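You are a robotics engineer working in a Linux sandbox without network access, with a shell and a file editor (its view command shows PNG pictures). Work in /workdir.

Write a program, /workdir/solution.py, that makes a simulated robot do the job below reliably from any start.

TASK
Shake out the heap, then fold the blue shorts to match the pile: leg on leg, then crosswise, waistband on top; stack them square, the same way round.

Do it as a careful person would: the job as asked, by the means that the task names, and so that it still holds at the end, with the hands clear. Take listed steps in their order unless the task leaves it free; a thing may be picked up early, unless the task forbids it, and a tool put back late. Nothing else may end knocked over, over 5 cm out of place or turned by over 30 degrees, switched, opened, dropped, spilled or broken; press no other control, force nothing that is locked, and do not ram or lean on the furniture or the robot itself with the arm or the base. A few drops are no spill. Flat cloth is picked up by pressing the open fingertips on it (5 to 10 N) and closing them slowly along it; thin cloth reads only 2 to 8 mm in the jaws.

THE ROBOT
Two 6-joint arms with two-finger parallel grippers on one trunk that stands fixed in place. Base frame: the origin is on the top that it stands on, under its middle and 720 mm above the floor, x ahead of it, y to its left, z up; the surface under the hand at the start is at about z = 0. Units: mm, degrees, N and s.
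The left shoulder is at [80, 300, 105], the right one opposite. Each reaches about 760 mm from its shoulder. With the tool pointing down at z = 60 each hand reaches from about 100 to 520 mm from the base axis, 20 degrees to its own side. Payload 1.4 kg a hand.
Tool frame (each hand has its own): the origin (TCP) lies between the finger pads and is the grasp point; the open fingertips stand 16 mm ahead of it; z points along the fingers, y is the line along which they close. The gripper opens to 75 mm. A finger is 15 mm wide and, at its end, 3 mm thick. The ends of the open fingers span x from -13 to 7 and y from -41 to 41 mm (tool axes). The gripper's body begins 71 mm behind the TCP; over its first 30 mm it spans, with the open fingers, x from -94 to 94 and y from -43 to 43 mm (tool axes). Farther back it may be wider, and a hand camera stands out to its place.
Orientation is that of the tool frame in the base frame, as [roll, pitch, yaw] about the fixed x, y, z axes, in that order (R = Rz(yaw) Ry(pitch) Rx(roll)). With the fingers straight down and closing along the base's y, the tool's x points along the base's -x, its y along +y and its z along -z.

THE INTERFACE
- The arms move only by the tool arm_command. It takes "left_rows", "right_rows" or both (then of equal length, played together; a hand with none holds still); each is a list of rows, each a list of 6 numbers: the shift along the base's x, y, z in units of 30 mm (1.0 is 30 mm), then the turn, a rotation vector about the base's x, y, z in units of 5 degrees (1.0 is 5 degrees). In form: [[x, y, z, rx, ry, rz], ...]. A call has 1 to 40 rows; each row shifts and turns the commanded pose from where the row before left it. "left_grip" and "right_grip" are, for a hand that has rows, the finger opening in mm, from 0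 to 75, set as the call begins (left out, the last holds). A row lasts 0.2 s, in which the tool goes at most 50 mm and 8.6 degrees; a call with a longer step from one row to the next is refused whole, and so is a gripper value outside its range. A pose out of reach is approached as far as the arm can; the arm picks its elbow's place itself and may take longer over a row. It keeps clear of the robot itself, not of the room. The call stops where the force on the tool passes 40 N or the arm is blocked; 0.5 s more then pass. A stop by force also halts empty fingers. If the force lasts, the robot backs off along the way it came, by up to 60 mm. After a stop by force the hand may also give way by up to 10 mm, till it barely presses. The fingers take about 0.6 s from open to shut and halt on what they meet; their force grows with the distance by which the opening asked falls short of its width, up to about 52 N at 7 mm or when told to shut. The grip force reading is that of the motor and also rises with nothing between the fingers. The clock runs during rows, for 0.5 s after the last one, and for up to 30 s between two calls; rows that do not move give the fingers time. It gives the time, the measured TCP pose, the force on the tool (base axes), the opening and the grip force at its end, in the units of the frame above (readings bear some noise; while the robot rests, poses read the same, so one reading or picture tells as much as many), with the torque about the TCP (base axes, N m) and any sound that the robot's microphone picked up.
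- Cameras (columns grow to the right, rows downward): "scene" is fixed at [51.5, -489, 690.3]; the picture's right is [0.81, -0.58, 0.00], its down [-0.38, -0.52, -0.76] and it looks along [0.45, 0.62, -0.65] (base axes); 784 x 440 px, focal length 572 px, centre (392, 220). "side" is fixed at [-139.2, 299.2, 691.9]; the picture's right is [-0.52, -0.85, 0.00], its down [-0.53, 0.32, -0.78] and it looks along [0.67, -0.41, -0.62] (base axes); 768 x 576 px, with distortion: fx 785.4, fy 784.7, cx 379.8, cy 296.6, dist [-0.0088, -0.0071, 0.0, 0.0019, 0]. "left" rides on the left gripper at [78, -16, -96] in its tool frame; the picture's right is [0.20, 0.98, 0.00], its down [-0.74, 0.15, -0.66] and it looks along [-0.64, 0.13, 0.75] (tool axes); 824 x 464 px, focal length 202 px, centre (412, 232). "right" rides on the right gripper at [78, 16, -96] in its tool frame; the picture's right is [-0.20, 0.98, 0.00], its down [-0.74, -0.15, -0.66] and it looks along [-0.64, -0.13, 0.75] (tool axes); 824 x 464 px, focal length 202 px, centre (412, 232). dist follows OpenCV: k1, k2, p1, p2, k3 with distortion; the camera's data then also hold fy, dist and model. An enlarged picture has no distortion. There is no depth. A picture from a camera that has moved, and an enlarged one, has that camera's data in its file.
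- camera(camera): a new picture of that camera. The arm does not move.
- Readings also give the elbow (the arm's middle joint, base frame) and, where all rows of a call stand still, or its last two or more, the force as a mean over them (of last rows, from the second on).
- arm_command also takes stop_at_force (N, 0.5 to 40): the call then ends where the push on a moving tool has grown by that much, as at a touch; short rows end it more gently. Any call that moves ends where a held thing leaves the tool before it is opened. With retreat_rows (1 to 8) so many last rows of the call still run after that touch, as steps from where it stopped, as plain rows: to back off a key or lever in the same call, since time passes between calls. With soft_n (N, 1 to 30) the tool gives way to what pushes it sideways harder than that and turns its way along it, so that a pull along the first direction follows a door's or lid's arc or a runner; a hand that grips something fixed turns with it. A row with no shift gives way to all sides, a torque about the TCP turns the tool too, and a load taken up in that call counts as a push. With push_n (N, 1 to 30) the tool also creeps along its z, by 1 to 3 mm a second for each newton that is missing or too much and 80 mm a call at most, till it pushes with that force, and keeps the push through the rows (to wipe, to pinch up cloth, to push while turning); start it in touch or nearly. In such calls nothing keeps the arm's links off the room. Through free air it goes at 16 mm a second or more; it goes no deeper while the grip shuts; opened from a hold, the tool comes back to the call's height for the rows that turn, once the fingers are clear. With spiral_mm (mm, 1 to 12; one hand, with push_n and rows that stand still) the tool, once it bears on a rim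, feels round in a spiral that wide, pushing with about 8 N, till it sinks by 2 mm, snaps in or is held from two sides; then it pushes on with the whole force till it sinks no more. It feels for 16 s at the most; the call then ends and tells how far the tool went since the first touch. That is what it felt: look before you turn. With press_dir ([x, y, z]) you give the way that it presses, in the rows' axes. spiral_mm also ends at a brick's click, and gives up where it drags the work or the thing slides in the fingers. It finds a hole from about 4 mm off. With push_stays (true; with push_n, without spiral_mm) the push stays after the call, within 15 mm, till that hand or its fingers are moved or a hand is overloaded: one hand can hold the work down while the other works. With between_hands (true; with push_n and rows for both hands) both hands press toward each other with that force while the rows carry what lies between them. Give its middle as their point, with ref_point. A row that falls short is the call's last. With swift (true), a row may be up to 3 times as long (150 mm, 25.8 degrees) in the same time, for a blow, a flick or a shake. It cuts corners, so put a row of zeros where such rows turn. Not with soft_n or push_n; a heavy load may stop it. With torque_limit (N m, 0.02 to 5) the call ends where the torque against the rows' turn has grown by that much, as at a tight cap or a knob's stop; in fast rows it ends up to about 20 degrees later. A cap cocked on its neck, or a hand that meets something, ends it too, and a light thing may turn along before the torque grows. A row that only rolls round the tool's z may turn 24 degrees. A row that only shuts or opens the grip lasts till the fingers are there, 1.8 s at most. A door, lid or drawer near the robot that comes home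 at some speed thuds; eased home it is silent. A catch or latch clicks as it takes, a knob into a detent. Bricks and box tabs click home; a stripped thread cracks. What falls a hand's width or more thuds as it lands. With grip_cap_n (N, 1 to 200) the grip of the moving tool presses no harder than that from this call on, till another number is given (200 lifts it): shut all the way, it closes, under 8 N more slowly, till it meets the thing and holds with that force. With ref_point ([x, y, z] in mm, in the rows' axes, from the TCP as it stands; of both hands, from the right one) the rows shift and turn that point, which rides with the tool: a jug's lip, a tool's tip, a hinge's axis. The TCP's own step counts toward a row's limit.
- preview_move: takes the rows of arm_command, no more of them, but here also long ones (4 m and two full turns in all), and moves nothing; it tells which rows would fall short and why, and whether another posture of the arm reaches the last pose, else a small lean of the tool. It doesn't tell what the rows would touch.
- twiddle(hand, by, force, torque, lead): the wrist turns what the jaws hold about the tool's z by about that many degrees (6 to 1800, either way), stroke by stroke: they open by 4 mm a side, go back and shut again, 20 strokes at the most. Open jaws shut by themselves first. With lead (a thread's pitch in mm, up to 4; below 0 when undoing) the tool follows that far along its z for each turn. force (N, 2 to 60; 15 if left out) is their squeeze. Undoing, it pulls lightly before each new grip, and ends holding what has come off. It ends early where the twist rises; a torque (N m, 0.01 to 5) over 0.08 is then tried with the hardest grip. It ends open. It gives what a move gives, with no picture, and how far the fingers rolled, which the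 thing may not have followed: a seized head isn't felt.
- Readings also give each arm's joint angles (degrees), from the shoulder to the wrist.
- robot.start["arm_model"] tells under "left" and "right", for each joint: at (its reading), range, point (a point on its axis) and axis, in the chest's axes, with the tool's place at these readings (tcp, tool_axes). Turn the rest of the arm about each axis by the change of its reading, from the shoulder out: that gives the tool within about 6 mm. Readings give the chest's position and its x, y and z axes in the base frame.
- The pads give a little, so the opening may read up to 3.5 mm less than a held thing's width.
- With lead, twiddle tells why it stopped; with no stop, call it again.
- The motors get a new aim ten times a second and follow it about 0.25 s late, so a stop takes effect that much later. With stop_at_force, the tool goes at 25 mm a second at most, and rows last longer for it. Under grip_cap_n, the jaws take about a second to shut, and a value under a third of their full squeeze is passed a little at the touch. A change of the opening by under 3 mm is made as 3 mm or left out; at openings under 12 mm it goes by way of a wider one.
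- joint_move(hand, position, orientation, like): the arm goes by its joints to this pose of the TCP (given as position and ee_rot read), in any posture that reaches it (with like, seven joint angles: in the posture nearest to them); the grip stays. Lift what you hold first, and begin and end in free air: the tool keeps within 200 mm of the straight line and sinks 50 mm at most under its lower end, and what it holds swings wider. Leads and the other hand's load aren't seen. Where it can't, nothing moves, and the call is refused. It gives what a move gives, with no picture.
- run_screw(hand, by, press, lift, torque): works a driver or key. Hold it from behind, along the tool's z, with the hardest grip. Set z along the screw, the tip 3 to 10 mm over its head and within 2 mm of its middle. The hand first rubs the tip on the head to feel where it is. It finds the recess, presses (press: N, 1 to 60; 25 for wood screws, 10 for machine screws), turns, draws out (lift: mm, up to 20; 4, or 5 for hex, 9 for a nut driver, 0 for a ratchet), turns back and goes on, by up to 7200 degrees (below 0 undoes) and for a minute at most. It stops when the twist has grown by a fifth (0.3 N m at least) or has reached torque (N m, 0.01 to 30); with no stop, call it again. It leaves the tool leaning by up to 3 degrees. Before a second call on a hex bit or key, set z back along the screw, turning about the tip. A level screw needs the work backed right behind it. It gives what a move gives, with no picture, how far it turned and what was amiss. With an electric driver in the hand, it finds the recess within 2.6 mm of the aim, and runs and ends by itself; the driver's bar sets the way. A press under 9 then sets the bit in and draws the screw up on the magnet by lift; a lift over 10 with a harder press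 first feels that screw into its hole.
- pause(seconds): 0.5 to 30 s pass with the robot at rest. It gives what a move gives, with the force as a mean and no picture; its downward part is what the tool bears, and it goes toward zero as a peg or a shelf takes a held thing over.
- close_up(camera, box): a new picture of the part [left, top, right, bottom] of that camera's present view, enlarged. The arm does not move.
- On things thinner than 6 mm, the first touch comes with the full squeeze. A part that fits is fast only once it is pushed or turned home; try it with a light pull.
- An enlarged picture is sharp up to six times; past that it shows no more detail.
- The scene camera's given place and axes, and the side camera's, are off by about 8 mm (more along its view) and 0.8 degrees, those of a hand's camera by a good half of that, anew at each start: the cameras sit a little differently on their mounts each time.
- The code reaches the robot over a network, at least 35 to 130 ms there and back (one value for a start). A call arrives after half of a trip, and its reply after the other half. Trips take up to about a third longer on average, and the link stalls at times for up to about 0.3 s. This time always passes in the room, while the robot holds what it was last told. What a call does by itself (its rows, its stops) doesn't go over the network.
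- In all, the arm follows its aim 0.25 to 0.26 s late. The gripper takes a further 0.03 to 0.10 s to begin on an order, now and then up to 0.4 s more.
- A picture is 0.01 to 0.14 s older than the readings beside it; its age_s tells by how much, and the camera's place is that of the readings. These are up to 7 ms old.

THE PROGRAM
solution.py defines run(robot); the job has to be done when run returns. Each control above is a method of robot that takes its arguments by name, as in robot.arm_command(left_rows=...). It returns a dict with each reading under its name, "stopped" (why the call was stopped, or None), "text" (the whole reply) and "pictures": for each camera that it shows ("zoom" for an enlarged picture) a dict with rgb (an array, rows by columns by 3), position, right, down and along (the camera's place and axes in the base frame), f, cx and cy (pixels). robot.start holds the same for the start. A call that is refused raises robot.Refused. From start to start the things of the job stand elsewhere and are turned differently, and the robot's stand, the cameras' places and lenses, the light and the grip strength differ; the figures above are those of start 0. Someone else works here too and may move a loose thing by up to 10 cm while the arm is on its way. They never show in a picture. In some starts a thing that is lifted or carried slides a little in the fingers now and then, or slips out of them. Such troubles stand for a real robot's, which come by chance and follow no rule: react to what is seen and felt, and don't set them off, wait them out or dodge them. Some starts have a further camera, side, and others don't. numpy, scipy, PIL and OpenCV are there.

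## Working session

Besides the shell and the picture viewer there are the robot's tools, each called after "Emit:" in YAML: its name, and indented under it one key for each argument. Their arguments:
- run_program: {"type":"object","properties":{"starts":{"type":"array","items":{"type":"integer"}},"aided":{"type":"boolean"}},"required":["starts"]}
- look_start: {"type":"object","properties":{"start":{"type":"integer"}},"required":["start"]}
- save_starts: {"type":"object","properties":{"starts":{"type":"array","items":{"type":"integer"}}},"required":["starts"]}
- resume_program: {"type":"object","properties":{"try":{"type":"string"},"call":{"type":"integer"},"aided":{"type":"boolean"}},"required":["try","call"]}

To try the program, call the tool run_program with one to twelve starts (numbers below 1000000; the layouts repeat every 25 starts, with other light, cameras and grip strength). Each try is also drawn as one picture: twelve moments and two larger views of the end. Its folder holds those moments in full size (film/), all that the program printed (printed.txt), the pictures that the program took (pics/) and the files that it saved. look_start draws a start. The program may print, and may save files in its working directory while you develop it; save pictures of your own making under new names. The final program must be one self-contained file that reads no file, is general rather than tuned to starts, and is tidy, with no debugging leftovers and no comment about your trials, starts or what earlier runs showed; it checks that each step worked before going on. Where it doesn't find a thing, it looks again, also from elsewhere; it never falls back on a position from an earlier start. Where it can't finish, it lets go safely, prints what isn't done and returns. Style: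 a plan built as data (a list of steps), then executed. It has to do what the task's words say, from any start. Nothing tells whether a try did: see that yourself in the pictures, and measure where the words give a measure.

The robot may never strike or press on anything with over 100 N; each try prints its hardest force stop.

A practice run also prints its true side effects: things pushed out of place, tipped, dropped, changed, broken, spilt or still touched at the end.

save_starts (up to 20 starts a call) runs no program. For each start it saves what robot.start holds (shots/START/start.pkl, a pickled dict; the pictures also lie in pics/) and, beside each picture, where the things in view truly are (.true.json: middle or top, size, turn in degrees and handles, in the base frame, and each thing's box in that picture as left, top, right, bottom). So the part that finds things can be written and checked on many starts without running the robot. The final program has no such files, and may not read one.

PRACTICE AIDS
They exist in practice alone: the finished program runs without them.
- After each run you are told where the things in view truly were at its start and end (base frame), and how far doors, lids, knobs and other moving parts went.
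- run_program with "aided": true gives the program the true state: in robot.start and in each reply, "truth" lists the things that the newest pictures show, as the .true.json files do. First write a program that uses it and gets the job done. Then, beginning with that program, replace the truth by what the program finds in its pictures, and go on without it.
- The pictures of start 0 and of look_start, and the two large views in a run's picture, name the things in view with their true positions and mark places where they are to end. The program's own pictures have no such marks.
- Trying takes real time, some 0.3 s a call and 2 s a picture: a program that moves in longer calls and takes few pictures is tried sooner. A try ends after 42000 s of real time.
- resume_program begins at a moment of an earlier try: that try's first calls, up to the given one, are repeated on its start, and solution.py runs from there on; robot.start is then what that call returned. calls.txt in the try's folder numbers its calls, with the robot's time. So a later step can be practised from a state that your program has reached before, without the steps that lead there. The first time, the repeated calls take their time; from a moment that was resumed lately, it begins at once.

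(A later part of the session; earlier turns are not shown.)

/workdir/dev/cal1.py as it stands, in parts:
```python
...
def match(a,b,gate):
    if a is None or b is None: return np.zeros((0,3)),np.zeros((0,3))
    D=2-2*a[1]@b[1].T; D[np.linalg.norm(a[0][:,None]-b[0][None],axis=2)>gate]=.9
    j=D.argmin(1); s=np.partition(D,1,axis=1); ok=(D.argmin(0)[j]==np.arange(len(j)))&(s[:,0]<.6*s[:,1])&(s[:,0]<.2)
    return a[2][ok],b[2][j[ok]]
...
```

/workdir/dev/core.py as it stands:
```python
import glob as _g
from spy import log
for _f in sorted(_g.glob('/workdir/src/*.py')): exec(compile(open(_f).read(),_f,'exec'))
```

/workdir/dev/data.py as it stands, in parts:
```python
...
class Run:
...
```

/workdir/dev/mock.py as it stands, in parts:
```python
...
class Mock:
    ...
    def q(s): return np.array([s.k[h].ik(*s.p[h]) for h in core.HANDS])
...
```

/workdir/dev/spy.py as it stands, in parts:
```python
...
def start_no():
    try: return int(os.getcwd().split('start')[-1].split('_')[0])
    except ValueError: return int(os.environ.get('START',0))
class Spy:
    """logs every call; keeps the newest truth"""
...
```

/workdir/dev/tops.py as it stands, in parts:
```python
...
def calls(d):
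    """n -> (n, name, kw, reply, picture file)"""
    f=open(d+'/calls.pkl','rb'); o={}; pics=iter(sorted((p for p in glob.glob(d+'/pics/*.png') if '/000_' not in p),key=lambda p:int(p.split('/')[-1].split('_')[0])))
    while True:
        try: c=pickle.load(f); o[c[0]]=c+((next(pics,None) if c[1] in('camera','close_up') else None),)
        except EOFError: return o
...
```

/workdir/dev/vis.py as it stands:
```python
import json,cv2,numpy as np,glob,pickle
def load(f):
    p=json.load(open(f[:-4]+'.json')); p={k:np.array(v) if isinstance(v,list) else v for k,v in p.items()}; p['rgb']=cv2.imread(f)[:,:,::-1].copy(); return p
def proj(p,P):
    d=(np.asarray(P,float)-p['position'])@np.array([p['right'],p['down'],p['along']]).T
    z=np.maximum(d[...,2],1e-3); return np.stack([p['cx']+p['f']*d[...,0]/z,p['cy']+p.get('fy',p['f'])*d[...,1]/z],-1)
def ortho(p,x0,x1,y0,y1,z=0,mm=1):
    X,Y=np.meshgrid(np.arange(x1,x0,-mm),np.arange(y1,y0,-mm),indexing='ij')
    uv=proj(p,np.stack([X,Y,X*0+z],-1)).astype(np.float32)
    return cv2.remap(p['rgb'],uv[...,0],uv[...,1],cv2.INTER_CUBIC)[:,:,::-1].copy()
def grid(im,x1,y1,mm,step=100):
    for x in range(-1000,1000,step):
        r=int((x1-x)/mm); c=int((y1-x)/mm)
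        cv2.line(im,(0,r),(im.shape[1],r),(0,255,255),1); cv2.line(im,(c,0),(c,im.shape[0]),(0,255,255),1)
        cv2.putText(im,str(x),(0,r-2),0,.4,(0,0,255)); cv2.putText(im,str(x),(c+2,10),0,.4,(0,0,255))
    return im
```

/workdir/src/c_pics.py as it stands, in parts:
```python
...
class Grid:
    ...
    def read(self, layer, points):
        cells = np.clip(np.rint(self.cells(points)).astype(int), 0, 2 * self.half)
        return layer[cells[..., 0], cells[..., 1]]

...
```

```bash
cd /workdir && grep -h -o "out of reach.*" runs/0[12]*/log.txt | sed 's/[0-9][0-9.]*/N/g' | sort | uniq -c | sort -rn | cut -c1-260 | head -14; for s in 176 195 175; do echo == $s; awk '/^TRY 7 \{0: \(3.5/{c=6} c>0{print; c--}' runs/020_start$s/log.txt | sed 's/real=[0-9]* cpu=[0-9.]*//; s/array//g; s/  */ /g' | cut -c1-170 | head -7; done
```

```text
     44 out of reach, approached as far as the arm can: row N (row N: joint N at its end (N is at the shoulder); short by N mm and N degrees)
     17 out of reach, approached as far as the arm can: row N (row N: the arm would meet the robot's body; short by N mm and N degrees)
     16 out of reach, approached as far as the arm can: row N (row N: the arm can't take that pose from this posture; short by N mm and N degrees)
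     15 out of reach, approached as far as the arm can: row N (row N: the arm would meet the other arm; short by N mm and N degrees)
      6 out of reach, approached as far as the arm can: row N (row N: joint N at its end (N is at the shoulder); short by N mm and N degrees) stops so far: N
      4 out of reach, approached as far as the arm can: row N (row N: the arm would meet the robot's body; short by N mm and N degrees) stops so far: N
      4 out of reach
      2 out of reach, approached as far as the arm can: row N (row N: the arm would meet the other arm; short by N mm and N degrees) right hand out of reach, approached as far as the arm can: row N (row N: the arm would meet the other arm; short by N mm and N 
      1 out of reach, approached as far as the arm can: row N (row N: the arm would meet the other arm; short by N mm and N degrees) stops so far: N
      1 out of reach, approached as far as the arm can: row N (row N: the arm is stretched; short by N mm and N degrees)
== 176
TRY 7 {0: (3.5, 60, 8.2, ([ 3.8, -1.8, 4.7])), 1: (2.85, 75, 4.3, ([3.7, 1.7, 6.5]))}
#117 t=203.0 4 L[229. 172. 48.] F[ 0. -0. -2.] w8.2/21 R[449. 160. 26.] F[ 1. -0. -2.] w4.0/51 n[187 163 54] 
#118 t=207.4 17 {'swift': True} L[382. 374. 386.] F[-2. -3. -2.] w7.6/19 R[390. -7. 388.] F[2. 5. 1.] w4.0/51 n[362 302 146] 
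#119 t=209.7 8 {'swift': True} L[383. 374. 384.] F[-0. -3. -2.] w7.6/20 R[388. -8. 381.] F[-0. 3. -2.] w4.0/51 n[356 292 127] 
span 374
#120 t=215.9 26 {'swift': True} L[184. 332. 26.] F[-1. 0. -1.] w7.9/21 R[259. -42. 31.] F[ 1. -1. -1.] w4.0/51 n[471 272 10] 
== 195
TRY 7 {0: (3.5, 60, 8.0, ([ 3.5, -2.3, 3.5])), 1: (2.85, 75, 3.8, ([8.3, 1.3, 7.2]))}
#76 t=127.4 6 L[242. 153. 60.] F[ 2. -1. -1.] w8.0/23 R[493. 168. 24.] F[ 0. -0. -1.] w3.8/58 n[196 155 62] 
#77 t=132.5 18 {'swift': True} L[379. 374. 392.] F[-1. -4. -4.] w2.6/58 R[392. -13. 382.] F[3. 3. 1.] w3.8/58 n[400 315 150] 
#78 t=134.7 8 {'swift': True} L[380. 372. 394.] F[-1. -4. -2.] w2.6/58 R[387. -15. 382.] F[-0. 3. -2.] w3.8/58 n[369 314 152] 
span 374
#79 t=141.3 28 {'swift': True} L[212. 322. 26.] F[ 1. 0. -2.] w2.6/58 R[287. -54. 25.] F[1. 1. 0.] w3.8/58 n[485 292 5] 
== 175
TRY 7 {0: (3.5, 60, 8.1, ([ 2.9, -1.5, 4.6])), 1: (2.85, 75, 4.7, ([0.3, 0.7, 8. ]))}
#138 t=204.9 4 L[248. 107. 47.] F[ 2. -0. 0.] w7.8/47 R[453. 105. 40.] F[ 0. 0. -2.] w4.7/52 n[209 113 43] 
#139 t=209.1 16 {'swift': True} L[379. 312. 393.] F[-2. -7. -3.] w4.3/52 R[379. -48. 395.] F[2. 7. 0.] w4.3/52 n[368 343 396] 
#140 t=211.4 8 {'swift': True} L[381. 314. 395.] F[-1. -6. -2.] w4.3/52 R[380. -46. 397.] F[ 1. 6. -2.] w4.3/52 n[370 346 399] 
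span 356
#141 t=217.9 27 {'swift': True} L[216. 258. 28.] F[ 0. -1. 1.] w4.3/52 R[278. -81. 39.] F[1. 3. 1.] w4.3/52 n[217 288 41] 
```

```bash
cd /workdir && cat dev/data.py; cat > dev/t.py <<'E'
import re,glob
for f in sorted(glob.glob('runs/01[4-9]_*/log.txt')+glob.glob('runs/02*/log.txt')):
    L=open(f).read().split('\n')
    for i,l in enumerate(L):
        m=re.match(r'TRY (\d+) \{0: \((3.5|4.0|4.5|5.0), (\d+), ([\d.]+)',l)
        if m:
            out=[]
            for k in L[i-1:i+8]:
                a=re.search(r'L\[([^\]]*)\].*?w([\d.]+)/.*n\[([^\]]*)\]',k)
                if a: out.append('L%s w%s n%s'%(','.join(str(int(float(x))) for x in a[1].split()),a[2],','.join(a[3].split())))
            print(f[5:-8].replace('start',''),m[1],m[3],m[4],' | '.join(out[:3]))
E
python3 dev/t.py | tail -50
```

```text
import sys,os,time; sys.path.insert(0,'/workdir/dev')
from tops import *; from core import *
np.set_printoptions(suppress=True,precision=1,linewidth=200)
class Run:
    def __init__(s,run,start):
        s.d=f'/workdir/runs/{run}_start{start}'; s.C=calls(s.d); s.start=start; s.marks=None; s.cache=pickle.load(open(s.d+'/errs.pkl','rb')) if os.path.exists(s.d+'/errs.pkl') else {}
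        s.shots=[n for n,c in s.C.items() if c[1]=='camera' and c[2]['camera'] in HANDS]; s.zooms=[n for n,c in s.C.items() if c[1]=='close_up']; s.ref=[k for k in s.shots if k<s.zooms[0]]
    def q(s,n):
        r=[c[3] for k,c in s.C.items() if k<=n and 'left_joint angles' in c[3]][-1]; a=np.array([r[h+'_joint angles'] for h in HANDS]); return (np.delete(a,2,1)-[0,0,0,0,90,0])*[[-1,1,1,1,-1,-1],[1]*6]
    def raw0(s,n): return Picture(load(s.C[n][4]),HANDS.index(s.C[n][2]['camera']),s.q(n),s.q(0))
    def errors(s):
        if 'E' not in s.cache: s.survey()
        return s.cache['E']
    def body(s,n): return Body(s.q(0),s.errors()[:,:6])(s.q(n))
    def raw(s,n): p=s.raw0(n); return p.corrected(s.errors()[p.h].copy())
    def hovers(s):
        out=[]; import re
        for l in open(s.d+'/log.txt'):
            if l.startswith('pinch'): pts={int(h):np.array(eval(p))[:2] for h,p in re.findall(r'(\d): \(array\((\[.*?\])',l)}
            if ' camera ' in l: n=int(l.split()[0][1:])
            if l.startswith('shift'): h=int(l.split()[1]); out.append((n,h,pts[h],l.strip()[8:]))
        return out
    def save(s): pickle.dump(s.cache,open(s.d+'/errs.pkl','wb'))
    def survey(s):
        P=[s.raw0(n) for n in s.ref]; E=np.zeros((2,12)); E[:,6:9]=[mount_error(P[h::2]) for h in(0,1)]; s.marks=[Landmarks(p.corrected(E[p.h].copy())) for p in P]
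        if 'E' in s.cache:
            for n,p in zip(s.ref,P): p.corrected(s.cache[n])
        else: s.cache['E']=E+true_up(s.marks,lasting=LASTING); s.cache.update({n:p.errors for n,p in zip(s.ref,P)}); s.save()
    def pic(s,n):
        p=s.raw(n); m=max(k for k in s.shots if k<=n and s.C[k][2]['camera']==HANDS[p.h])
        if m not in s.cache:
            if not s.marks: s.survey()
            q=s.raw(m); true_up([Landmarks(q)],s.marks); s.cache[m]=q.errors; s.save()
        return p.corrected(s.cache[m])
    def truth(s,n,name='blue shorts'):
        for k in range(n,-1,-1):
            for t in s.C[k][3].get('truth') or []:
                if t['name']==name and not(name=='folded shorts' and t['centre'][2]<25): return t
def show(g,rgb): return np.ascontiguousarray(rgb[::-1,::-1,::-1])
def px(g,p): return (2*g.half-g.cells(p))[...,::-1].round().astype(np.int32)
def mark(im,g,p,t,col=(0,0,255)): x,y=px(g,p); cv2.circle(im,(int(x),int(y)),2,col,-1); cv2.putText(im,t,(int(x)+3,int(y)),0,.6,col,2)
def poly(im,g,P,col=(0,255,255),closed=True): cv2.polylines(im,[px(g,np.array(P))],closed,col,1)
def rect(t): return np.array(t['centre'][:2])+np.array([[1,1],[1,-1],[-1,-1],[-1,1]])*t['size'][:2]/2@spin(2,t['yaw'])[:2,:2].T
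def label(im,t): cv2.putText(im,t,(5,22),0,.7,(0,0,0),4); cv2.putText(im,t,(5,22),0,.7,(0,255,255),2); return im

def saved(run,start,name):
    """the views that the program drew"""
    R=Run(run,start); out=[]
    for f in sorted(glob.glob(f'{R.d}/v*_{name}*.pkl')):
        n,mid,half,z,poses=pickle.load(open(f,'rb'))[:5]; pics=[R.raw(k) for k in [k for k in R.zooms if k<=n][-len(poses):]]
        for p,c in zip(pics,poses): p.place,p.axes=c
        t=R.truth(7,'folded shorts'); g=Grid(mid,half,2.); v=View(g,pics,z,grown(filled(g,Frame(Frame(np.array(t['centre'][:2]),t['yaw']-90).place([-136,-145]),t['yaw']-90).place(FOLDED)),12)&(z<20)); v.n=n; v.R=R; out.append(v)
    return out
015_130 5 56 7.9 L236,115,28 w7.9 n243,133,11 | L233,118,51 w7.7 n237,135,33 | L377,348,406 w4.8 n382,354,392
015_131 5 75 9.4 L272,34,28 w9.4 n272,45,5 | L272,34,28 w9.4 n272,45,5 | L272,34,28 w9.4 n272,45,5
015_135 5 75 8.2 L232,114,21 w8.2 n225,116,13 | L232,114,21 w8.2 n225,116,13 | L231,114,21 w8.2 n226,116,12
015_140 5 56 6.9 L251,62,23 w6.9 n235,62,3 | L251,62,23 w6.9 n235,62,3 | L251,62,23 w6.9 n235,62,3
015_145 5 75 6.8 L241,158,20 w6.8 n235,160,19 | L241,158,20 w6.8 n235,160,19 | L241,158,20 w6.8 n235,160,19
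019_150 7 60 4.4 L245,102,18 w4.4 n210,108,19 | L245,102,18 w4.4 n210,108,19 | L246,103,18 w4.4 n210,108,19
019_151 7 60 6.9 L243,157,17 w6.9 n206,153,30 | L243,157,17 w6.9 n206,153,30 | L243,157,17 w6.9 n206,153,30
019_153 7 60 5.3 L234,97,20 w5.3 n212,106,28 | L228,101,46 w4.9 n204,108,49 | L381,303,399 w4.6 n361,325,408
019_157 7 60 4.5 L230,22,20 w4.5 n203,32,30 | L228,24,43 w4.5 n199,34,48 | L377,253,400 w4.3 n363,281,414
019_162 7 60 4.9 L228,56,22 w4.9 n201,67,25 | L224,62,53 w4.5 n195,73,50 | L376,277,404 w4.2 n369,305,408
019_164 7 60 7.0 L238,83,19 w7.0 n213,85,28 | L238,83,19 w7.0 n213,85,28 | L239,84,19 w7.0 n213,85,28
019_166 7 60 6.6 L248,146,19 w6.6 n207,153,25 | L248,146,19 w6.6 n207,153,25 | L240,143,21 w6.6 n201,152,25
019_171 7 60 4.7 L236,126,19 w4.7 n208,129,29 | L236,126,19 w4.7 n208,129,29 | L236,127,19 w4.7 n208,129,29
019_173 7 60 6.3 L236,117,19 w6.3 n204,124,32 | L236,117,19 w6.3 n204,124,32 | L236,118,19 w6.3 n204,124,32
020_175 7 60 8.1 L251,103,18 w8.1 n212,106,18 | L248,107,47 w7.8 n209,113,43 | L379,312,393 w4.3 n368,343,396
020_176 7 60 8.2 L232,172,16 w8.2 n191,164,30 | L229,172,48 w8.2 n187,163,54 | L382,374,386 w7.6 n362,302,146
020_177 7 60 7.8 L240,114,26 w7.8 n208,132,30 | L235,115,54 w7.5 n201,131,54 | L375,339,407 w6.4 n359,376,405
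020_180 7 60 4.2 L242,123,25 w4.2 n210,135,34 | L244,124,57 w4.1 n208,135,61 | L378,328,408 w3.7 n354,363,395
020_183 7 60 4.6 L250,45,18 w4.6 n213,42,8 | L248,44,44 w4.3 n212,43,31 | L379,247,380 w4.3 n381,269,390
020_184 7 60 8.1 L239,95,22 w8.1 n201,109,17 | L237,95,54 w7.8 n197,102,39 | L380,310,403 w5.4 n372,353,378
020_187 7 60 4.7 L232,59,22 w4.7 n204,76,11 | L227,61,50 w4.7 n199,77,32 | L374,281,401 w4.0 n365,312,398
020_190 7 60 4.7 L247,64,19 w4.7 n217,59,19 | L245,63,45 w4.3 n214,60,42 | L381,276,390 w4.3 n369,289,409
020_192 7 60 7.6 L244,150,23 w7.6 n213,166,32 | L237,149,52 w7.6 n204,165,55 | L378,372,400 w7.6 n361,404,394
020_194 7 60 4.5 L236,59,18 w4.5 n201,46,6 | L238,62,36 w4.4 n206,51,21 | L255,58,66 w4.4 n221,44,55
020_195 7 60 8.0 L243,156,18 w8.0 n201,157,35 | L242,153,60 w8.0 n196,155,62 | L379,374,392 w2.6 n400,315,150
020_196 7 60 4.2 L235,127,20 w4.2 n198,137,30 | L230,128,53 w4.2 n192,141,55 | L386,304,397 w4.0 n375,347,394
```

```bash
cd /workdir && cat > dev/t.py <<'E'
import re,glob
for f in sorted(glob.glob('runs/019_*/log.txt')+glob.glob('runs/02*/log.txt')):
    L=open(f).read().split('\n')
    for i,l in enumerate(L):
        m=re.match(r'TRY (\d+) \{0: \((3.5|4.0|4.5|5.0), (\d+), ([\d.]+)',l)
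        if m:
            out=[]
            for k in L[i-3:i+24]:
                if k.startswith('span') or 'TROUBLE' in k: break
                a=re.search(r'L\[([^\]]*)\] F\[([^\]]*)\] w([\d./]+).*n\[([^\]]*)\]',k)
                if a: out.append('z%d F%d w%s n%s'%(float(a[1].split()[2]),float(a[2].split()[2]),a[3],a[4].split()[2]))
            print(f[5:-8].replace('start',''),' | '.join(out[:3]+out[-3:]))
E
python3 dev/t.py | tail -50
```

```text
019_150 z18 F16 w59.6/0 n2 | z18 F12 w4.8/28 n19 | z18 F13 w4.4/52 n19 | z18 F13 w4.4/53 n19 | z18 F11 w44.1/0 n12 | z52 F-1 w44.4/0 n10
019_151 z17 F15 w59.8/0 n2 | z17 F12 w9.2/22 n29 | z17 F11 w6.9/44 n30 | z55 F0 w6.2/42 n60 | z382 F-3 w4.6/34 n399 | z387 F-2 w4.6/34 n406
019_153 z19 F17 w59.7/0 n2 | z20 F14 w7.2/26 n27 | z20 F12 w5.3/52 n28 | z46 F-1 w4.9/52 n49 | z399 F-3 w4.6/52 n408 | z400 F-2 w4.6/52 n410
019_157 z19 F17 w60.0/0 n2 | z20 F13 w5.0/28 n30 | z20 F13 w4.5/54 n30 | z43 F-1 w4.5/53 n48 | z400 F-4 w4.3/54 n414 | z395 F-2 w4.3/55 n409
019_162 z22 F18 w59.8/1 n2 | z22 F16 w5.6/26 n25 | z22 F17 w4.9/50 n25 | z53 F-1 w4.5/50 n50 | z404 F-2 w4.2/50 n408 | z403 F-2 w4.2/50 n409
019_164 z19 F15 w59.9/0 n2 | z19 F12 w7.0/29 n28 | z19 F13 w7.0/29 n28 | z47 F-2 w6.5/26 n53 | z395 F-3 w6.3/25 n401 | z397 F-3 w6.3/24 n403
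019_166 z19 F16 w60.1/0 n2 | z19 F12 w6.6/22 n25 | z19 F13 w6.6/21 n25 | z46 F-1 w5.6/55 n48 | z388 F-4 w4.3/54 n412 | z392 F-3 w4.3/55 n416
019_171 z19 F18 w59.8/0 n2 | z19 F14 w5.0/28 n29 | z19 F15 w4.7/53 n29 | z19 F16 w4.7/54 n29 | z19 F12 w44.3/0 n21 | z57 F0 w44.6/0 n18
019_173 z19 F17 w59.4/0 n6 | z19 F14 w6.3/25 n32 | z19 F14 w6.3/24 n32 | z48 F-1 w5.9/22 n55 | z396 F-4 w4.3/58 n408 | z396 F-2 w4.3/58 n409
020_175 z19 F14 w59.2/0 n2 | z18 F14 w9.6/28 n18 | z18 F12 w8.1/48 n18 | z47 F0 w7.8/47 n43 | z393 F-3 w4.3/52 n396 | z395 F-2 w4.3/52 n399
020_176 z17 F18 w59.1/0 n2 | z16 F16 w8.2/23 n30 | z16 F15 w8.2/23 n30 | z48 F-2 w8.2/21 n54 | z386 F-2 w7.6/19 n146 | z384 F-2 w7.6/20 n127
020_177 z24 F16 w59.8/1 n3 | z26 F13 w7.8/23 n30 | z26 F12 w7.8/23 n30 | z54 F-1 w7.5/21 n54 | z407 F-4 w6.4/14 n405 | z404 F-2 w6.3/14 n401
020_180 z25 F17 w59.6/0 n2 | z25 F14 w5.0/24 n33 | z25 F15 w4.2/54 n34 | z57 F-2 w4.1/54 n61 | z408 F-4 w3.7/54 n395 | z410 F-3 w3.7/54 n398
020_183 z18 F15 w59.4/0 n2 | z18 F15 w7.6/24 n8 | z18 F15 w4.6/50 n8 | z44 F-1 w4.3/50 n31 | z380 F-3 w4.3/50 n390 | z383 F-2 w4.3/50 n395
020_184 z22 F17 w59.7/0 n2 | z22 F17 w8.1/23 n17 | z22 F16 w8.1/23 n17 | z54 F-1 w7.8/22 n39 | z403 F-4 w5.4/8 n378 | z405 F-2 w5.4/8 n381
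020_187 z22 F16 w59.8/0 n2 | z22 F13 w5.6/29 n11 | z22 F14 w4.7/50 n11 | z50 F-1 w4.7/50 n32 | z401 F-3 w4.0/50 n398 | z403 F0 w4.0/50 n402
020_190 z20 F15 w59.8/0 n5 | z19 F13 w5.8/25 n19 | z19 F12 w4.7/56 n19 | z45 F-2 w4.3/56 n42 | z390 F-2 w4.3/56 n409 | z395 F-2 w4.3/56 n414
020_192 z22 F16 w59.7/0 n8 | z23 F14 w7.6/22 n32 | z23 F15 w7.6/22 n32 | z52 F-1 w7.6/21 n55 | z400 F-3 w7.6/23 n394 | z397 F-1 w7.6/21 n389
020_194 z18 F11 w59.5/0 n5 | z17 F10 w4.9/27 n6 | z18 F10 w4.5/49 n6 | z127 F-1 w4.4/50 n117 | z361 F-3 w4.3/50 n367 | z364 F-3 w4.3/50 n371
020_195 z19 F17 w59.8/0 n3 | z18 F15 w8.0/24 n35 | z18 F16 w8.0/24 n35 | z60 F-1 w8.0/23 n62 | z392 F-4 w2.6/58 n150 | z394 F-2 w2.6/58 n152
020_196 z20 F16 w59.7/0 n4 | z20 F14 w4.8/26 n30 | z20 F15 w4.2/53 n30 | z53 F-1 w4.2/53 n55 | z397 F-2 w4.0/53 n394 | z397 F-1 w4.0/53 n395
```

```bash
cd /workdir && cp -r src old/src_020 && cp solution.py old/wrapper_020.py && cat dev/tops.py | head -30; grep -n "^11[3-6]\b" runs/020_start176/calls.txt | cut -c1-120; grep "^#11[3-6] " runs/020_start176/log.txt | cut -c1-150; grep "^#7[2-5] " runs/020_start195/log.txt | cut -c1-150
cat > solution.py <<'E'
import sys; sys.path.insert(0,'/workdir/dev')
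from spy import *
from tops import calls
def run(robot):
    s=start_no(); C=calls(f'/workdir/runs/020_start{s}'); r=Spy(robot); n={176:114,195:73}[s]
    for k in range(n+1,n+6):
        kw=dict(C[k][2])
        if kw.get('grip_cap_n')==25: kw['grip_cap_n']=46
        getattr(r,C[k][1])(**kw)
E
```

```text
# top-down views of every zoom picture of a camera: tops.py RUN cam cols width starts...
import sys,pickle; sys.path.insert(0,'/workdir/dev')
from vis import *; from sheet import sheet
def calls(d):
    """n -> (n, name, kw, reply, picture file)"""
    f=open(d+'/calls.pkl','rb'); o={}; pics=iter(sorted((p for p in glob.glob(d+'/pics/*.png') if '/000_' not in p),key=lambda p:int(p.split('/')[-1].split('_')[0])))
    while True:
        try: c=pickle.load(f); o[c[0]]=c+((next(pics,None) if c[1] in('camera','close_up') else None),)
        except EOFError: return o
def files(run,*specs): return [calls(f'/workdir/runs/{run}_start{s.split(":")[0]}')[int(n)][4] for s in specs for n in s.split(':')[1].split(',')]
if __name__=='__main__':
    run,cam,cols,w=sys.argv[1:5]; rows=[]
    if cam=='raw': sheet([f[9:] for f in files(run,*sys.argv[5:])],int(cols),int(w)); sys.exit()
    for s in sys.argv[5:]:
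        d=f'runs/{run}_start{s}'; C=calls(d); ims=[]
        for n,name,kw,r,f in C.values():
            if name=='close_up' and kw['camera']==cam and n>19:
                p=load(f); im=ortho(p,50,750,-220,480,0,1.4)
                t=[t for t in r.get('truth',[]) if t['name']=='blue shorts']
                if t and t[0]['top_z']>400: continue
                for i,c in enumerate(t[0]['own_corners']+[t[0]['neck']] if t else []): cv2.putText(im,'0123n'[i],(int((480-c[1])/1.4)-5,int((750-c[0])/1.4)+5),0,.6,(0,0,255),2)
                cv2.putText(im,f"{s} #{n} {t[0]['lies_open'] if t else ''}",(5,22),0,.7,(0,255,255),2); ims.append(im)
        rows+=(ims+[im*0]*9)[:int(cols)]
    sheet(rows,int(cols),int(w))
113:113 193.8 s arm_command
114:114 195.5 s arm_command
115:115 200.1 s arm_command
116:116 201.5 s arm_command
#113 t=193.8 real=2881 cpu=0.00 1  L[227. 173.  34.] F[-0. -0.  1.] w59.7/0 R[446. 155.  28.] F[-2. -3.  0.] w74.9/0 n[174 161   2] 
#114 t=195.5 real=2913 cpu=0.04 5  L[225. 178.  17.] F[-1.  2. 18.] w59.1/0 R[446. 156.  17.] F[-3. -1. 14.] w74.9/0 n[174 161   2] 
#115 t=200.1 real=3008 cpu=0.00 1 {'left_grip': 0, 'right_grip': 0, 'grip_cap_n': 25} L[232. 172.  16.] F[-0.  0. 16.] w8.2/23 R[451. 158.  17.] F[-1.
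#116 t=201.5 real=3038 cpu=0.00 1 {'left_grip': 0, 'right_grip': 0, 'grip_cap_n': 200} L[232. 172.  16.] F[-1. -1. 15.] w8.2/23 R[451. 158.  17.] F[-1
#72 t=118.0 real=1573 cpu=0.00 1  L[238. 156.  38.] F[1. 0. 1.] w60.2/0 R[487. 171.  25.] F[ 0. -0.  1.] w74.9/0 n[185 165   2] 
#73 t=120.1 real=1609 cpu=0.09 6  L[241. 160.  19.] F[-2.  3. 17.] w59.8/0 R[490. 170.  13.] F[-4. -1. 12.] w74.9/0 n[188 161   3] 
#74 t=124.5 real=1745 cpu=0.00 1 {'left_grip': 0, 'right_grip': 0, 'grip_cap_n': 25} L[243. 156.  18.] F[-1.  1. 15.] w8.0/24 R[496. 167.  13.] F[-1. 
#75 t=125.3 real=1778 cpu=0.00 1 {'left_grip': 0, 'right_grip': 0, 'grip_cap_n': 200} L[243. 156.  18.] F[-3.  2. 16.] w8.0/24 R[496. 168.  13.] F[-2.
```

Emit:
resume_program:
  try: "020_start195"
  call: 73
  aided: true

```text
start 195: the program ran to its end; ended at 132 s after 5 calls; force stops 0; side effects: guest short pants is still touched; picture: runs/021_start195/film.png
truly, at the start (base frame, mm): blue shorts middle [472.0, 200.0, 34.0], its own corners (two of the hem, then the upper outer ends) [[517.0, 189.0, 1.0], [510.0, 319.0, 1.0], [406.0, 319.0, 5.0], [378.0, 172.0, 2.0]], the middle of its top edge [452.0, 276.0, 1.0], 18% lying open; folded shorts middle [394.0, -249.0, 34.0], turned 89.0 degrees; folded shorts middle [414.0, -249.0, 18.0], turned 87.0 degrees; clothes board middle [398.0, -253.0, 5.0], turned 88.0 degrees; clay pot middle [400.0, -730.0, 43.0], turned 90.0 degrees
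truly, at the end (base frame, mm): blue shorts middle [370.0, 185.0, 290.0], its own corners (two of the hem, then the upper outer ends) [[354.0, -49.0, 160.0], [387.0, -46.0, 166.0], [391.0, 415.0, 244.0], [337.0, 390.0, 235.0]], the middle of its top edge [363.0, 400.0, 405.0], 15% lying open; folded shorts middle [394.0, -249.0, 34.0], turned 89.0 degrees
```

Emit:
resume_program:
  try: "020_start176"
  call: 114
  aided: true

```text
start 176: the program ran to its end; ended at 207 s after 5 calls; force stops 0; side effects: guest short pants is still touched; picture: runs/022_start176/film.png
truly, at the start (base frame, mm): blue shorts middle [326.0, 227.0, 34.0], its own corners (two of the hem, then the upper outer ends) [[363.0, 198.0, 1.0], [409.0, 320.0, 1.0], [314.0, 362.0, 5.0], [229.0, 239.0, 2.0]], the middle of its top edge [339.0, 304.0, 1.0], 18% lying open; folded shorts middle [329.0, -240.0, 34.0], turned 92.0 degrees; folded shorts middle [348.0, -238.0, 18.0], turned 90.0 degrees; clothes board middle [333.0, -244.0, 5.0], turned 91.0 degrees; clay pot middle [350.0, -680.0, 43.0], turned 90.0 degrees
truly, at the end (base frame, mm): blue shorts middle [378.0, 188.0, 281.0], its own corners (two of the hem, then the upper outer ends) [[359.0, -41.0, 152.0], [403.0, -40.0, 149.0], [382.0, 416.0, 225.0], [360.0, 395.0, 216.0]], the middle of its top edge [362.0, 412.0, 378.0], 15% lying open; folded shorts middle [329.0, -240.0, 34.0], turned 92.0 degrees
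```

```bash
cd /workdir; ls -d runs/02[1-9]*; for d in runs/02[12]*; do cat $d/log.txt | sed 's/real=[0-9]* cpu=[0-9.]*//; s/  */ /g' | cut -c1-200; done
```

```text
runs/021_start195
runs/022_start176
#1 t=122.7 1 {'left_grip': 0, 'right_grip': 0, 'grip_cap_n': 46} L[244. 156. 18.] F[-1. 2. 15.] w4.2/58 R[495. 168. 13.] F[-1. -1. 10.] w4.2/58 n[203 152 34] 
#2 t=123.5 1 {'left_grip': 0, 'right_grip': 0, 'grip_cap_n': 200} L[243. 155. 18.] F[ 0. 1. 14.] w4.2/58 R[495. 168. 13.] F[-2. -2. 10.] w4.2/58 n[203 152 34] 
#3 t=125.2 6 L[242. 153. 59.] F[ 0. -1. 0.] w4.2/57 R[492. 169. 23.] F[ 1. 1. -1.] w3.8/58 n[198 152 63] 
#4 t=129.4 18 {'swift': True} L[378. 368. 389.] F[-1. -5. -3.] w3.8/54 R[390. -9. 384.] F[2. 6. 0.] w3.8/58 n[358 400 401] 
#5 t=131.6 8 {'swift': True} L[379. 366. 392.] F[-1. -5. -2.] w3.8/55 R[386. -11. 384.] F[ 1. 5. -1.] w3.8/58 n[363 400 405] 
#1 t=198.3 1 {'left_grip': 0, 'right_grip': 0, 'grip_cap_n': 46} L[231. 172. 17.] F[-2. 1. 16.] w7.6/34 R[451. 157. 17.] F[-3. -1. 13.] w4.0/50 n[186 164 26] 
#2 t=199.2 1 {'left_grip': 0, 'right_grip': 0, 'grip_cap_n': 200} L[231. 172. 17.] F[-2. 1. 16.] w7.6/34 R[451. 157. 17.] F[-3. -2. 12.] w4.0/51 n[186 164 26] 
#3 t=200.7 4 L[229. 173. 47.] F[ 2. 0. -1.] w7.3/34 R[449. 159. 30.] F[1. 2. 0.] w4.0/51 n[184 164 50] 
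#4 t=204.9 17 {'swift': True} L[382. 373. 385.] F[-1. -3. -4.] w6.9/32 R[388. -6. 385.] F[1. 4. 0.] w4.0/51 n[351 406 382] 
#5 t=207.3 8 {'swift': True} L[384. 374. 383.] F[-1. -2. -2.] w4.0/51 R[389. -6. 385.] F[-0. 3. -2.] w4.0/51 n[362 413 379] 
```

```bash
cd /workdir && sed -i "s/kw\['grip_cap_n'\]=46/kw['grip_cap_n']=70/" solution.py && grep -c 70 solution.py
```

```text
1
```

Emit:
resume_program:
  try: "020_start176"
  call: 114
  aided: true

```text
start 176: the program ran to its end; ended at 207 s after 5 calls; force stops 0; side effects: guest short pants is still touched; picture: runs/023_start176/film.png
truly, at the start (base frame, mm): blue shorts middle [326.0, 227.0, 34.0], its own corners (two of the hem, then the upper outer ends) [[363.0, 198.0, 1.0], [409.0, 320.0, 1.0], [314.0, 362.0, 5.0], [229.0, 239.0, 2.0]], the middle of its top edge [339.0, 304.0, 1.0], 18% lying open; folded shorts middle [329.0, -240.0, 34.0], turned 92.0 degrees; folded shorts middle [348.0, -238.0, 18.0], turned 90.0 degrees; clothes board middle [333.0, -244.0, 5.0], turned 91.0 degrees; clay pot middle [350.0, -680.0, 43.0], turned 90.0 degrees
truly, at the end (base frame, mm): blue shorts middle [373.0, 186.0, 281.0], its own corners (two of the hem, then the upper outer ends) [[347.0, -54.0, 155.0], [388.0, -46.0, 148.0], [373.0, 415.0, 227.0], [349.0, 393.0, 219.0]], the middle of its top edge [364.0, 412.0, 380.0], 16% lying open; folded shorts middle [329.0, -240.0, 34.0], turned 92.0 degrees; folded shorts middle [348.0, -238.0, 18.0], turned 90.0 degrees
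```

```bash
cd /workdir; for d in runs/023*; do cat $d/log.txt | sed 's/real=[0-9]* cpu=[0-9.]*//; s/  */ /g' | cut -c1-200; done; cat > dev/t.py <<'E'
import re,glob,numpy as np
o=[]
for f in sorted(glob.glob('runs/020_*/log.txt')):
    t=0
    for l in open(f):
        m=re.match(r'#\d+ t=([\d.]+) real=\d+ cpu=([\d.]+) (\d+)',l)
        if m:
            if "'grip_cap_n': 25" in l and m[3]=='1': o.append(round(float(m[1])-t,1))
            t=float(m[1])
print(sorted(o))
E
python3 dev/t.py
```

```text
#1 t=198.3 1 {'left_grip': 0, 'right_grip': 0, 'grip_cap_n': 70} L[231. 172. 17.] F[-2. 1. 16.] w7.6/34 R[451. 157. 17.] F[-3. -1. 13.] w4.0/50 n[186 164 26] 
#2 t=199.2 1 {'left_grip': 0, 'right_grip': 0, 'grip_cap_n': 200} L[231. 172. 17.] F[-2. 1. 16.] w7.6/34 R[451. 157. 17.] F[-3. -2. 12.] w4.0/51 n[186 164 26] 
#3 t=201.0 4 L[229. 173. 48.] F[ 2. 0. -1.] w7.3/34 R[449. 159. 31.] F[ 1. 2. -0.] w4.0/51 n[184 164 50] 
#4 t=205.1 17 {'swift': True} L[382. 373. 385.] F[-1. -3. -4.] w6.9/32 R[391. -5. 388.] F[ 1. 4. -0.] w4.0/51 n[351 406 382] 
#5 t=207.3 8 {'swift': True} L[386. 372. 384.] F[-1. -3. -2.] w4.0/51 R[389. -7. 383.] F[-0. 3. -3.] w4.0/51 n[364 411 380] 
[2.0, 2.0, 2.0, 2.0, 2.0, 2.1, 2.2, 2.2, 2.3, 2.3, 2.4, 2.4, 2.4, 2.5, 2.5, 2.5, 2.5, 2.5, 2.6, 2.6, 2.6, 2.6, 2.6, 2.8, 2.9, 2.9, 2.9, 2.9, 2.9, 2.9, 2.9, 3.0, 3.0, 3.0, 3.0, 3.0, 3.1, 3.1, 3.2, 3.3, 3.3, 3.4, 3.4, 3.4, 3.5, 3.5, 3.5, 3.5, 3.6, 3.6, 3.7, 3.8, 3.9, 4.0, 4.0, 4.3, 4.3, 4.4, 4.6, 4.9, 5.1, 5.1, 5.2, 5.3, 5.6]
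```

```bash
cd /workdir && cat > dev/t.py <<'E'
from data import *
o=[]
for d in sorted(glob.glob('/workdir/runs/020_*')):
    R=Run('020',int(d.split('start')[1])); row=[]
    for n,c in R.C.items():
        if c[1]=='arm_command' and c[2].get('left_grip')==75 and c[2].get('right_grip')==75 and isinstance(c[2]['left_grip'],int):
            e=abs(R.q(n)-LOOKS).max((1,2)).min(); e2=abs(R.q(n+1)-LOOKS).max((1,2)).min(); row.append('%.1f/%.1f'%(e,e2))
    print(R.start,*row)
E
python3 dev/t.py; cat dev/mock.py | head -60
```

```text
175 1.9/1.1 2.0/1.9 3.0/1.2 1.8/1.3 2.4/1.2 1.1/1.1 2.6/1.4 2.3/1.4 1.8/1.1 1.7/1.5 1.6/1.3 1.6/1.2
176 1.6/1.2 2.0/1.4 3.7/1.1 1.7/1.4 1.3/1.0 2.3/1.4 1.3/1.3 2.3/1.3 1.7/1.6 1.3/0.9
177 1.9/0.9 2.8/2.0 3.0/1.0 15.8/15.9 2.5/2.5 2.6/2.8 2.3/2.2 3.4/3.3 2.3/2.3 1.2/1.2
180 2.0/1.5 1.6/1.4 3.3/1.2 1.5/1.4 1.7/1.4 1.8/1.4 2.3/1.4 1.9/1.4 1.5/1.3 1.7/1.1
183 1.7/1.3 1.3/1.2 4.1/1.3 2.1/1.7 2.0/1.5 2.5/2.0 2.1/1.3 1.8/1.2 2.3/1.4
184 1.9/1.2 2.4/1.7 1.6/1.3 1.9/1.2 1.6/1.6 2.2/1.7 1.6/1.5 2.3/1.4 1.3/1.1
187 1.4/1.4 1.7/1.5 3.4/1.5 2.0/1.3 2.4/1.6 2.4/1.5 2.4/1.3 2.0/2.1 1.5/1.3 3.5/1.6 2.7/1.8 3.7/1.6 2.3/1.5 3.4/1.7 2.0/1.5 9.3/9.3
190 1.9/1.2 1.7/1.5 2.6/1.4 1.7/1.3 2.5/1.5 1.9/1.7 48.0/43.2 43.2/39.3 39.3/25.9 25.9/15.9 15.9/16.1 8.0/8.0 6.1/6.1
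192 2.1/1.4 2.3/1.9 3.2/1.0 2.3/2.0 1.8/1.8 2.5/1.3 2.4/1.2 3.3/2.6 1.3/1.3
194 2.4/1.6 1.7/1.6 3.5/2.5 2.4/1.7 46.7/38.3 38.3/33.6 33.6/29.6 29.6/26.5 26.5/21.6 21.6/21.4 19.5/19.6 19.6/19.6 13.0/13.6 7.0/6.5 4.6/5.0 5.0/5.1
195 2.0/1.3 2.0/1.2 3.1/1.4 1.7/1.4 1.6/1.3 1.7/1.4 2.1/1.8 1.8/1.8
196 2.1/1.2 2.5/2.1 3.3/2.2 1.2/1.2 2.0/1.6 1.5/1.5 2.2/1.3 2.6/1.5 1.3/1.3
import sys,os,pickle,json,glob,numpy as np; sys.path.insert(0,'/workdir/dev')
from kin import Kin,Rot
import core
class Refused(Exception): pass
class Mock:
    Refused=Refused
    def __init__(s,n):
        s.start=pickle.load(open(f'/workdir/shots/{n}/start.pkl','rb')); s.k={h:Kin(h) for h in core.HANDS}; s.t=0; s.w={h:75 for h in core.HANDS}
        s.p={h:(np.array(s.start[h+'_position']),Rot.from_euler('xyz',s.start[h+'_ee_rot'],degrees=True).as_matrix()) for h in core.HANDS}
        s.truth=s.start['truth']=sum([json.load(open(f))['things'] for f in glob.glob(f'/workdir/shots/{n}/pics/*.true.json')],[]); s.pl=core.Planner(core.skeleton)
    def q(s): return np.array([s.k[h].ik(*s.p[h]) for h in core.HANDS])
    def reading(s,text=''):
        r=dict(time_s=round(s.t,1),stopped=None,text=text)
        for h,q,sg in zip(core.HANDS,s.q(),(-1,1)):
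            r.update({h+'_position':list(s.p[h][0]),h+'_wrist_force':[0,0,0],h+'_gripper_force':0,h+'_grip_width':s.w[h],h+'_joint angles':[sg*q[0],q[1],0,q[2],q[3],90+sg*q[4],sg*q[5]]})
        return r
    def arm_command(s,**kw):
        worst=0; jump=0; assert len(kw['left_rows'])<=40
        for rows in zip(kw['left_rows'],kw['right_rows']):
            q0=s.q()
            for h,row in zip(core.HANDS,np.array(rows)):
                f=3 if kw.get('swift') else 1; assert np.linalg.norm(row[:3])*30<=50*f and np.linalg.norm(row[3:])*5<=8.6*f
                s.p[h]=(s.p[h][0]+row[:3]*30,Rot.from_rotvec(row[3:]*5,degrees=True).as_matrix()@s.p[h][1]); s.w[h]=max(4,kw.get(h+'_grip',s.w[h]))
            s.t+=.2; os.environ.get("V") and s.pl.cost(s.q(),{})[0]>60 and min(s.p[h][0][2] for h in s.p)>0 and print(round(s.t,1),round(s.pl.cost(s.q(),{})[0]),s.q().round().tolist(),[s.p[h][0].round().tolist() for h in s.p]); worst=max(worst,s.pl.cost(s.q(),{})[0]*(min(s.p[h][0][2] for h in s.p)>0)); jump=max(jump,abs(s.q()-q0).max())
        s.t+=.6
        return s.reading(f'fault {worst:.1f} jump {jump:.0f} q {s.q().round().astype(int).tolist()}')
    def camera(s,camera):
        p=dict(s.start['pictures'][camera])
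        if camera in core.HANDS:
            R0=Rot.from_euler('xyz',s.start[camera+'_ee_rot'],degrees=True).as_matrix(); P,R=s.p[camera]; D=R@R0.T
            p['position']=P+D@(np.array(p['position'])-s.start[camera+'_position'])
            for k in('right','down','along'): p[k]=D@p[k]
        return dict(pictures={camera:p},truth=s.truth)
    def close_up(s,camera,box): return dict(pictures={'zoom':s.camera(camera)['pictures'][camera]},truth=s.truth)
if __name__=='__main__':
    os.environ['START']=sys.argv[1]; os.makedirs('/tmp/mock',exist_ok=True); os.chdir('/tmp/mock'); open('log.txt','w')
    sys.path.insert(0,'/workdir'); import solution; solution.run(Mock(int(sys.argv[1])%25))
```

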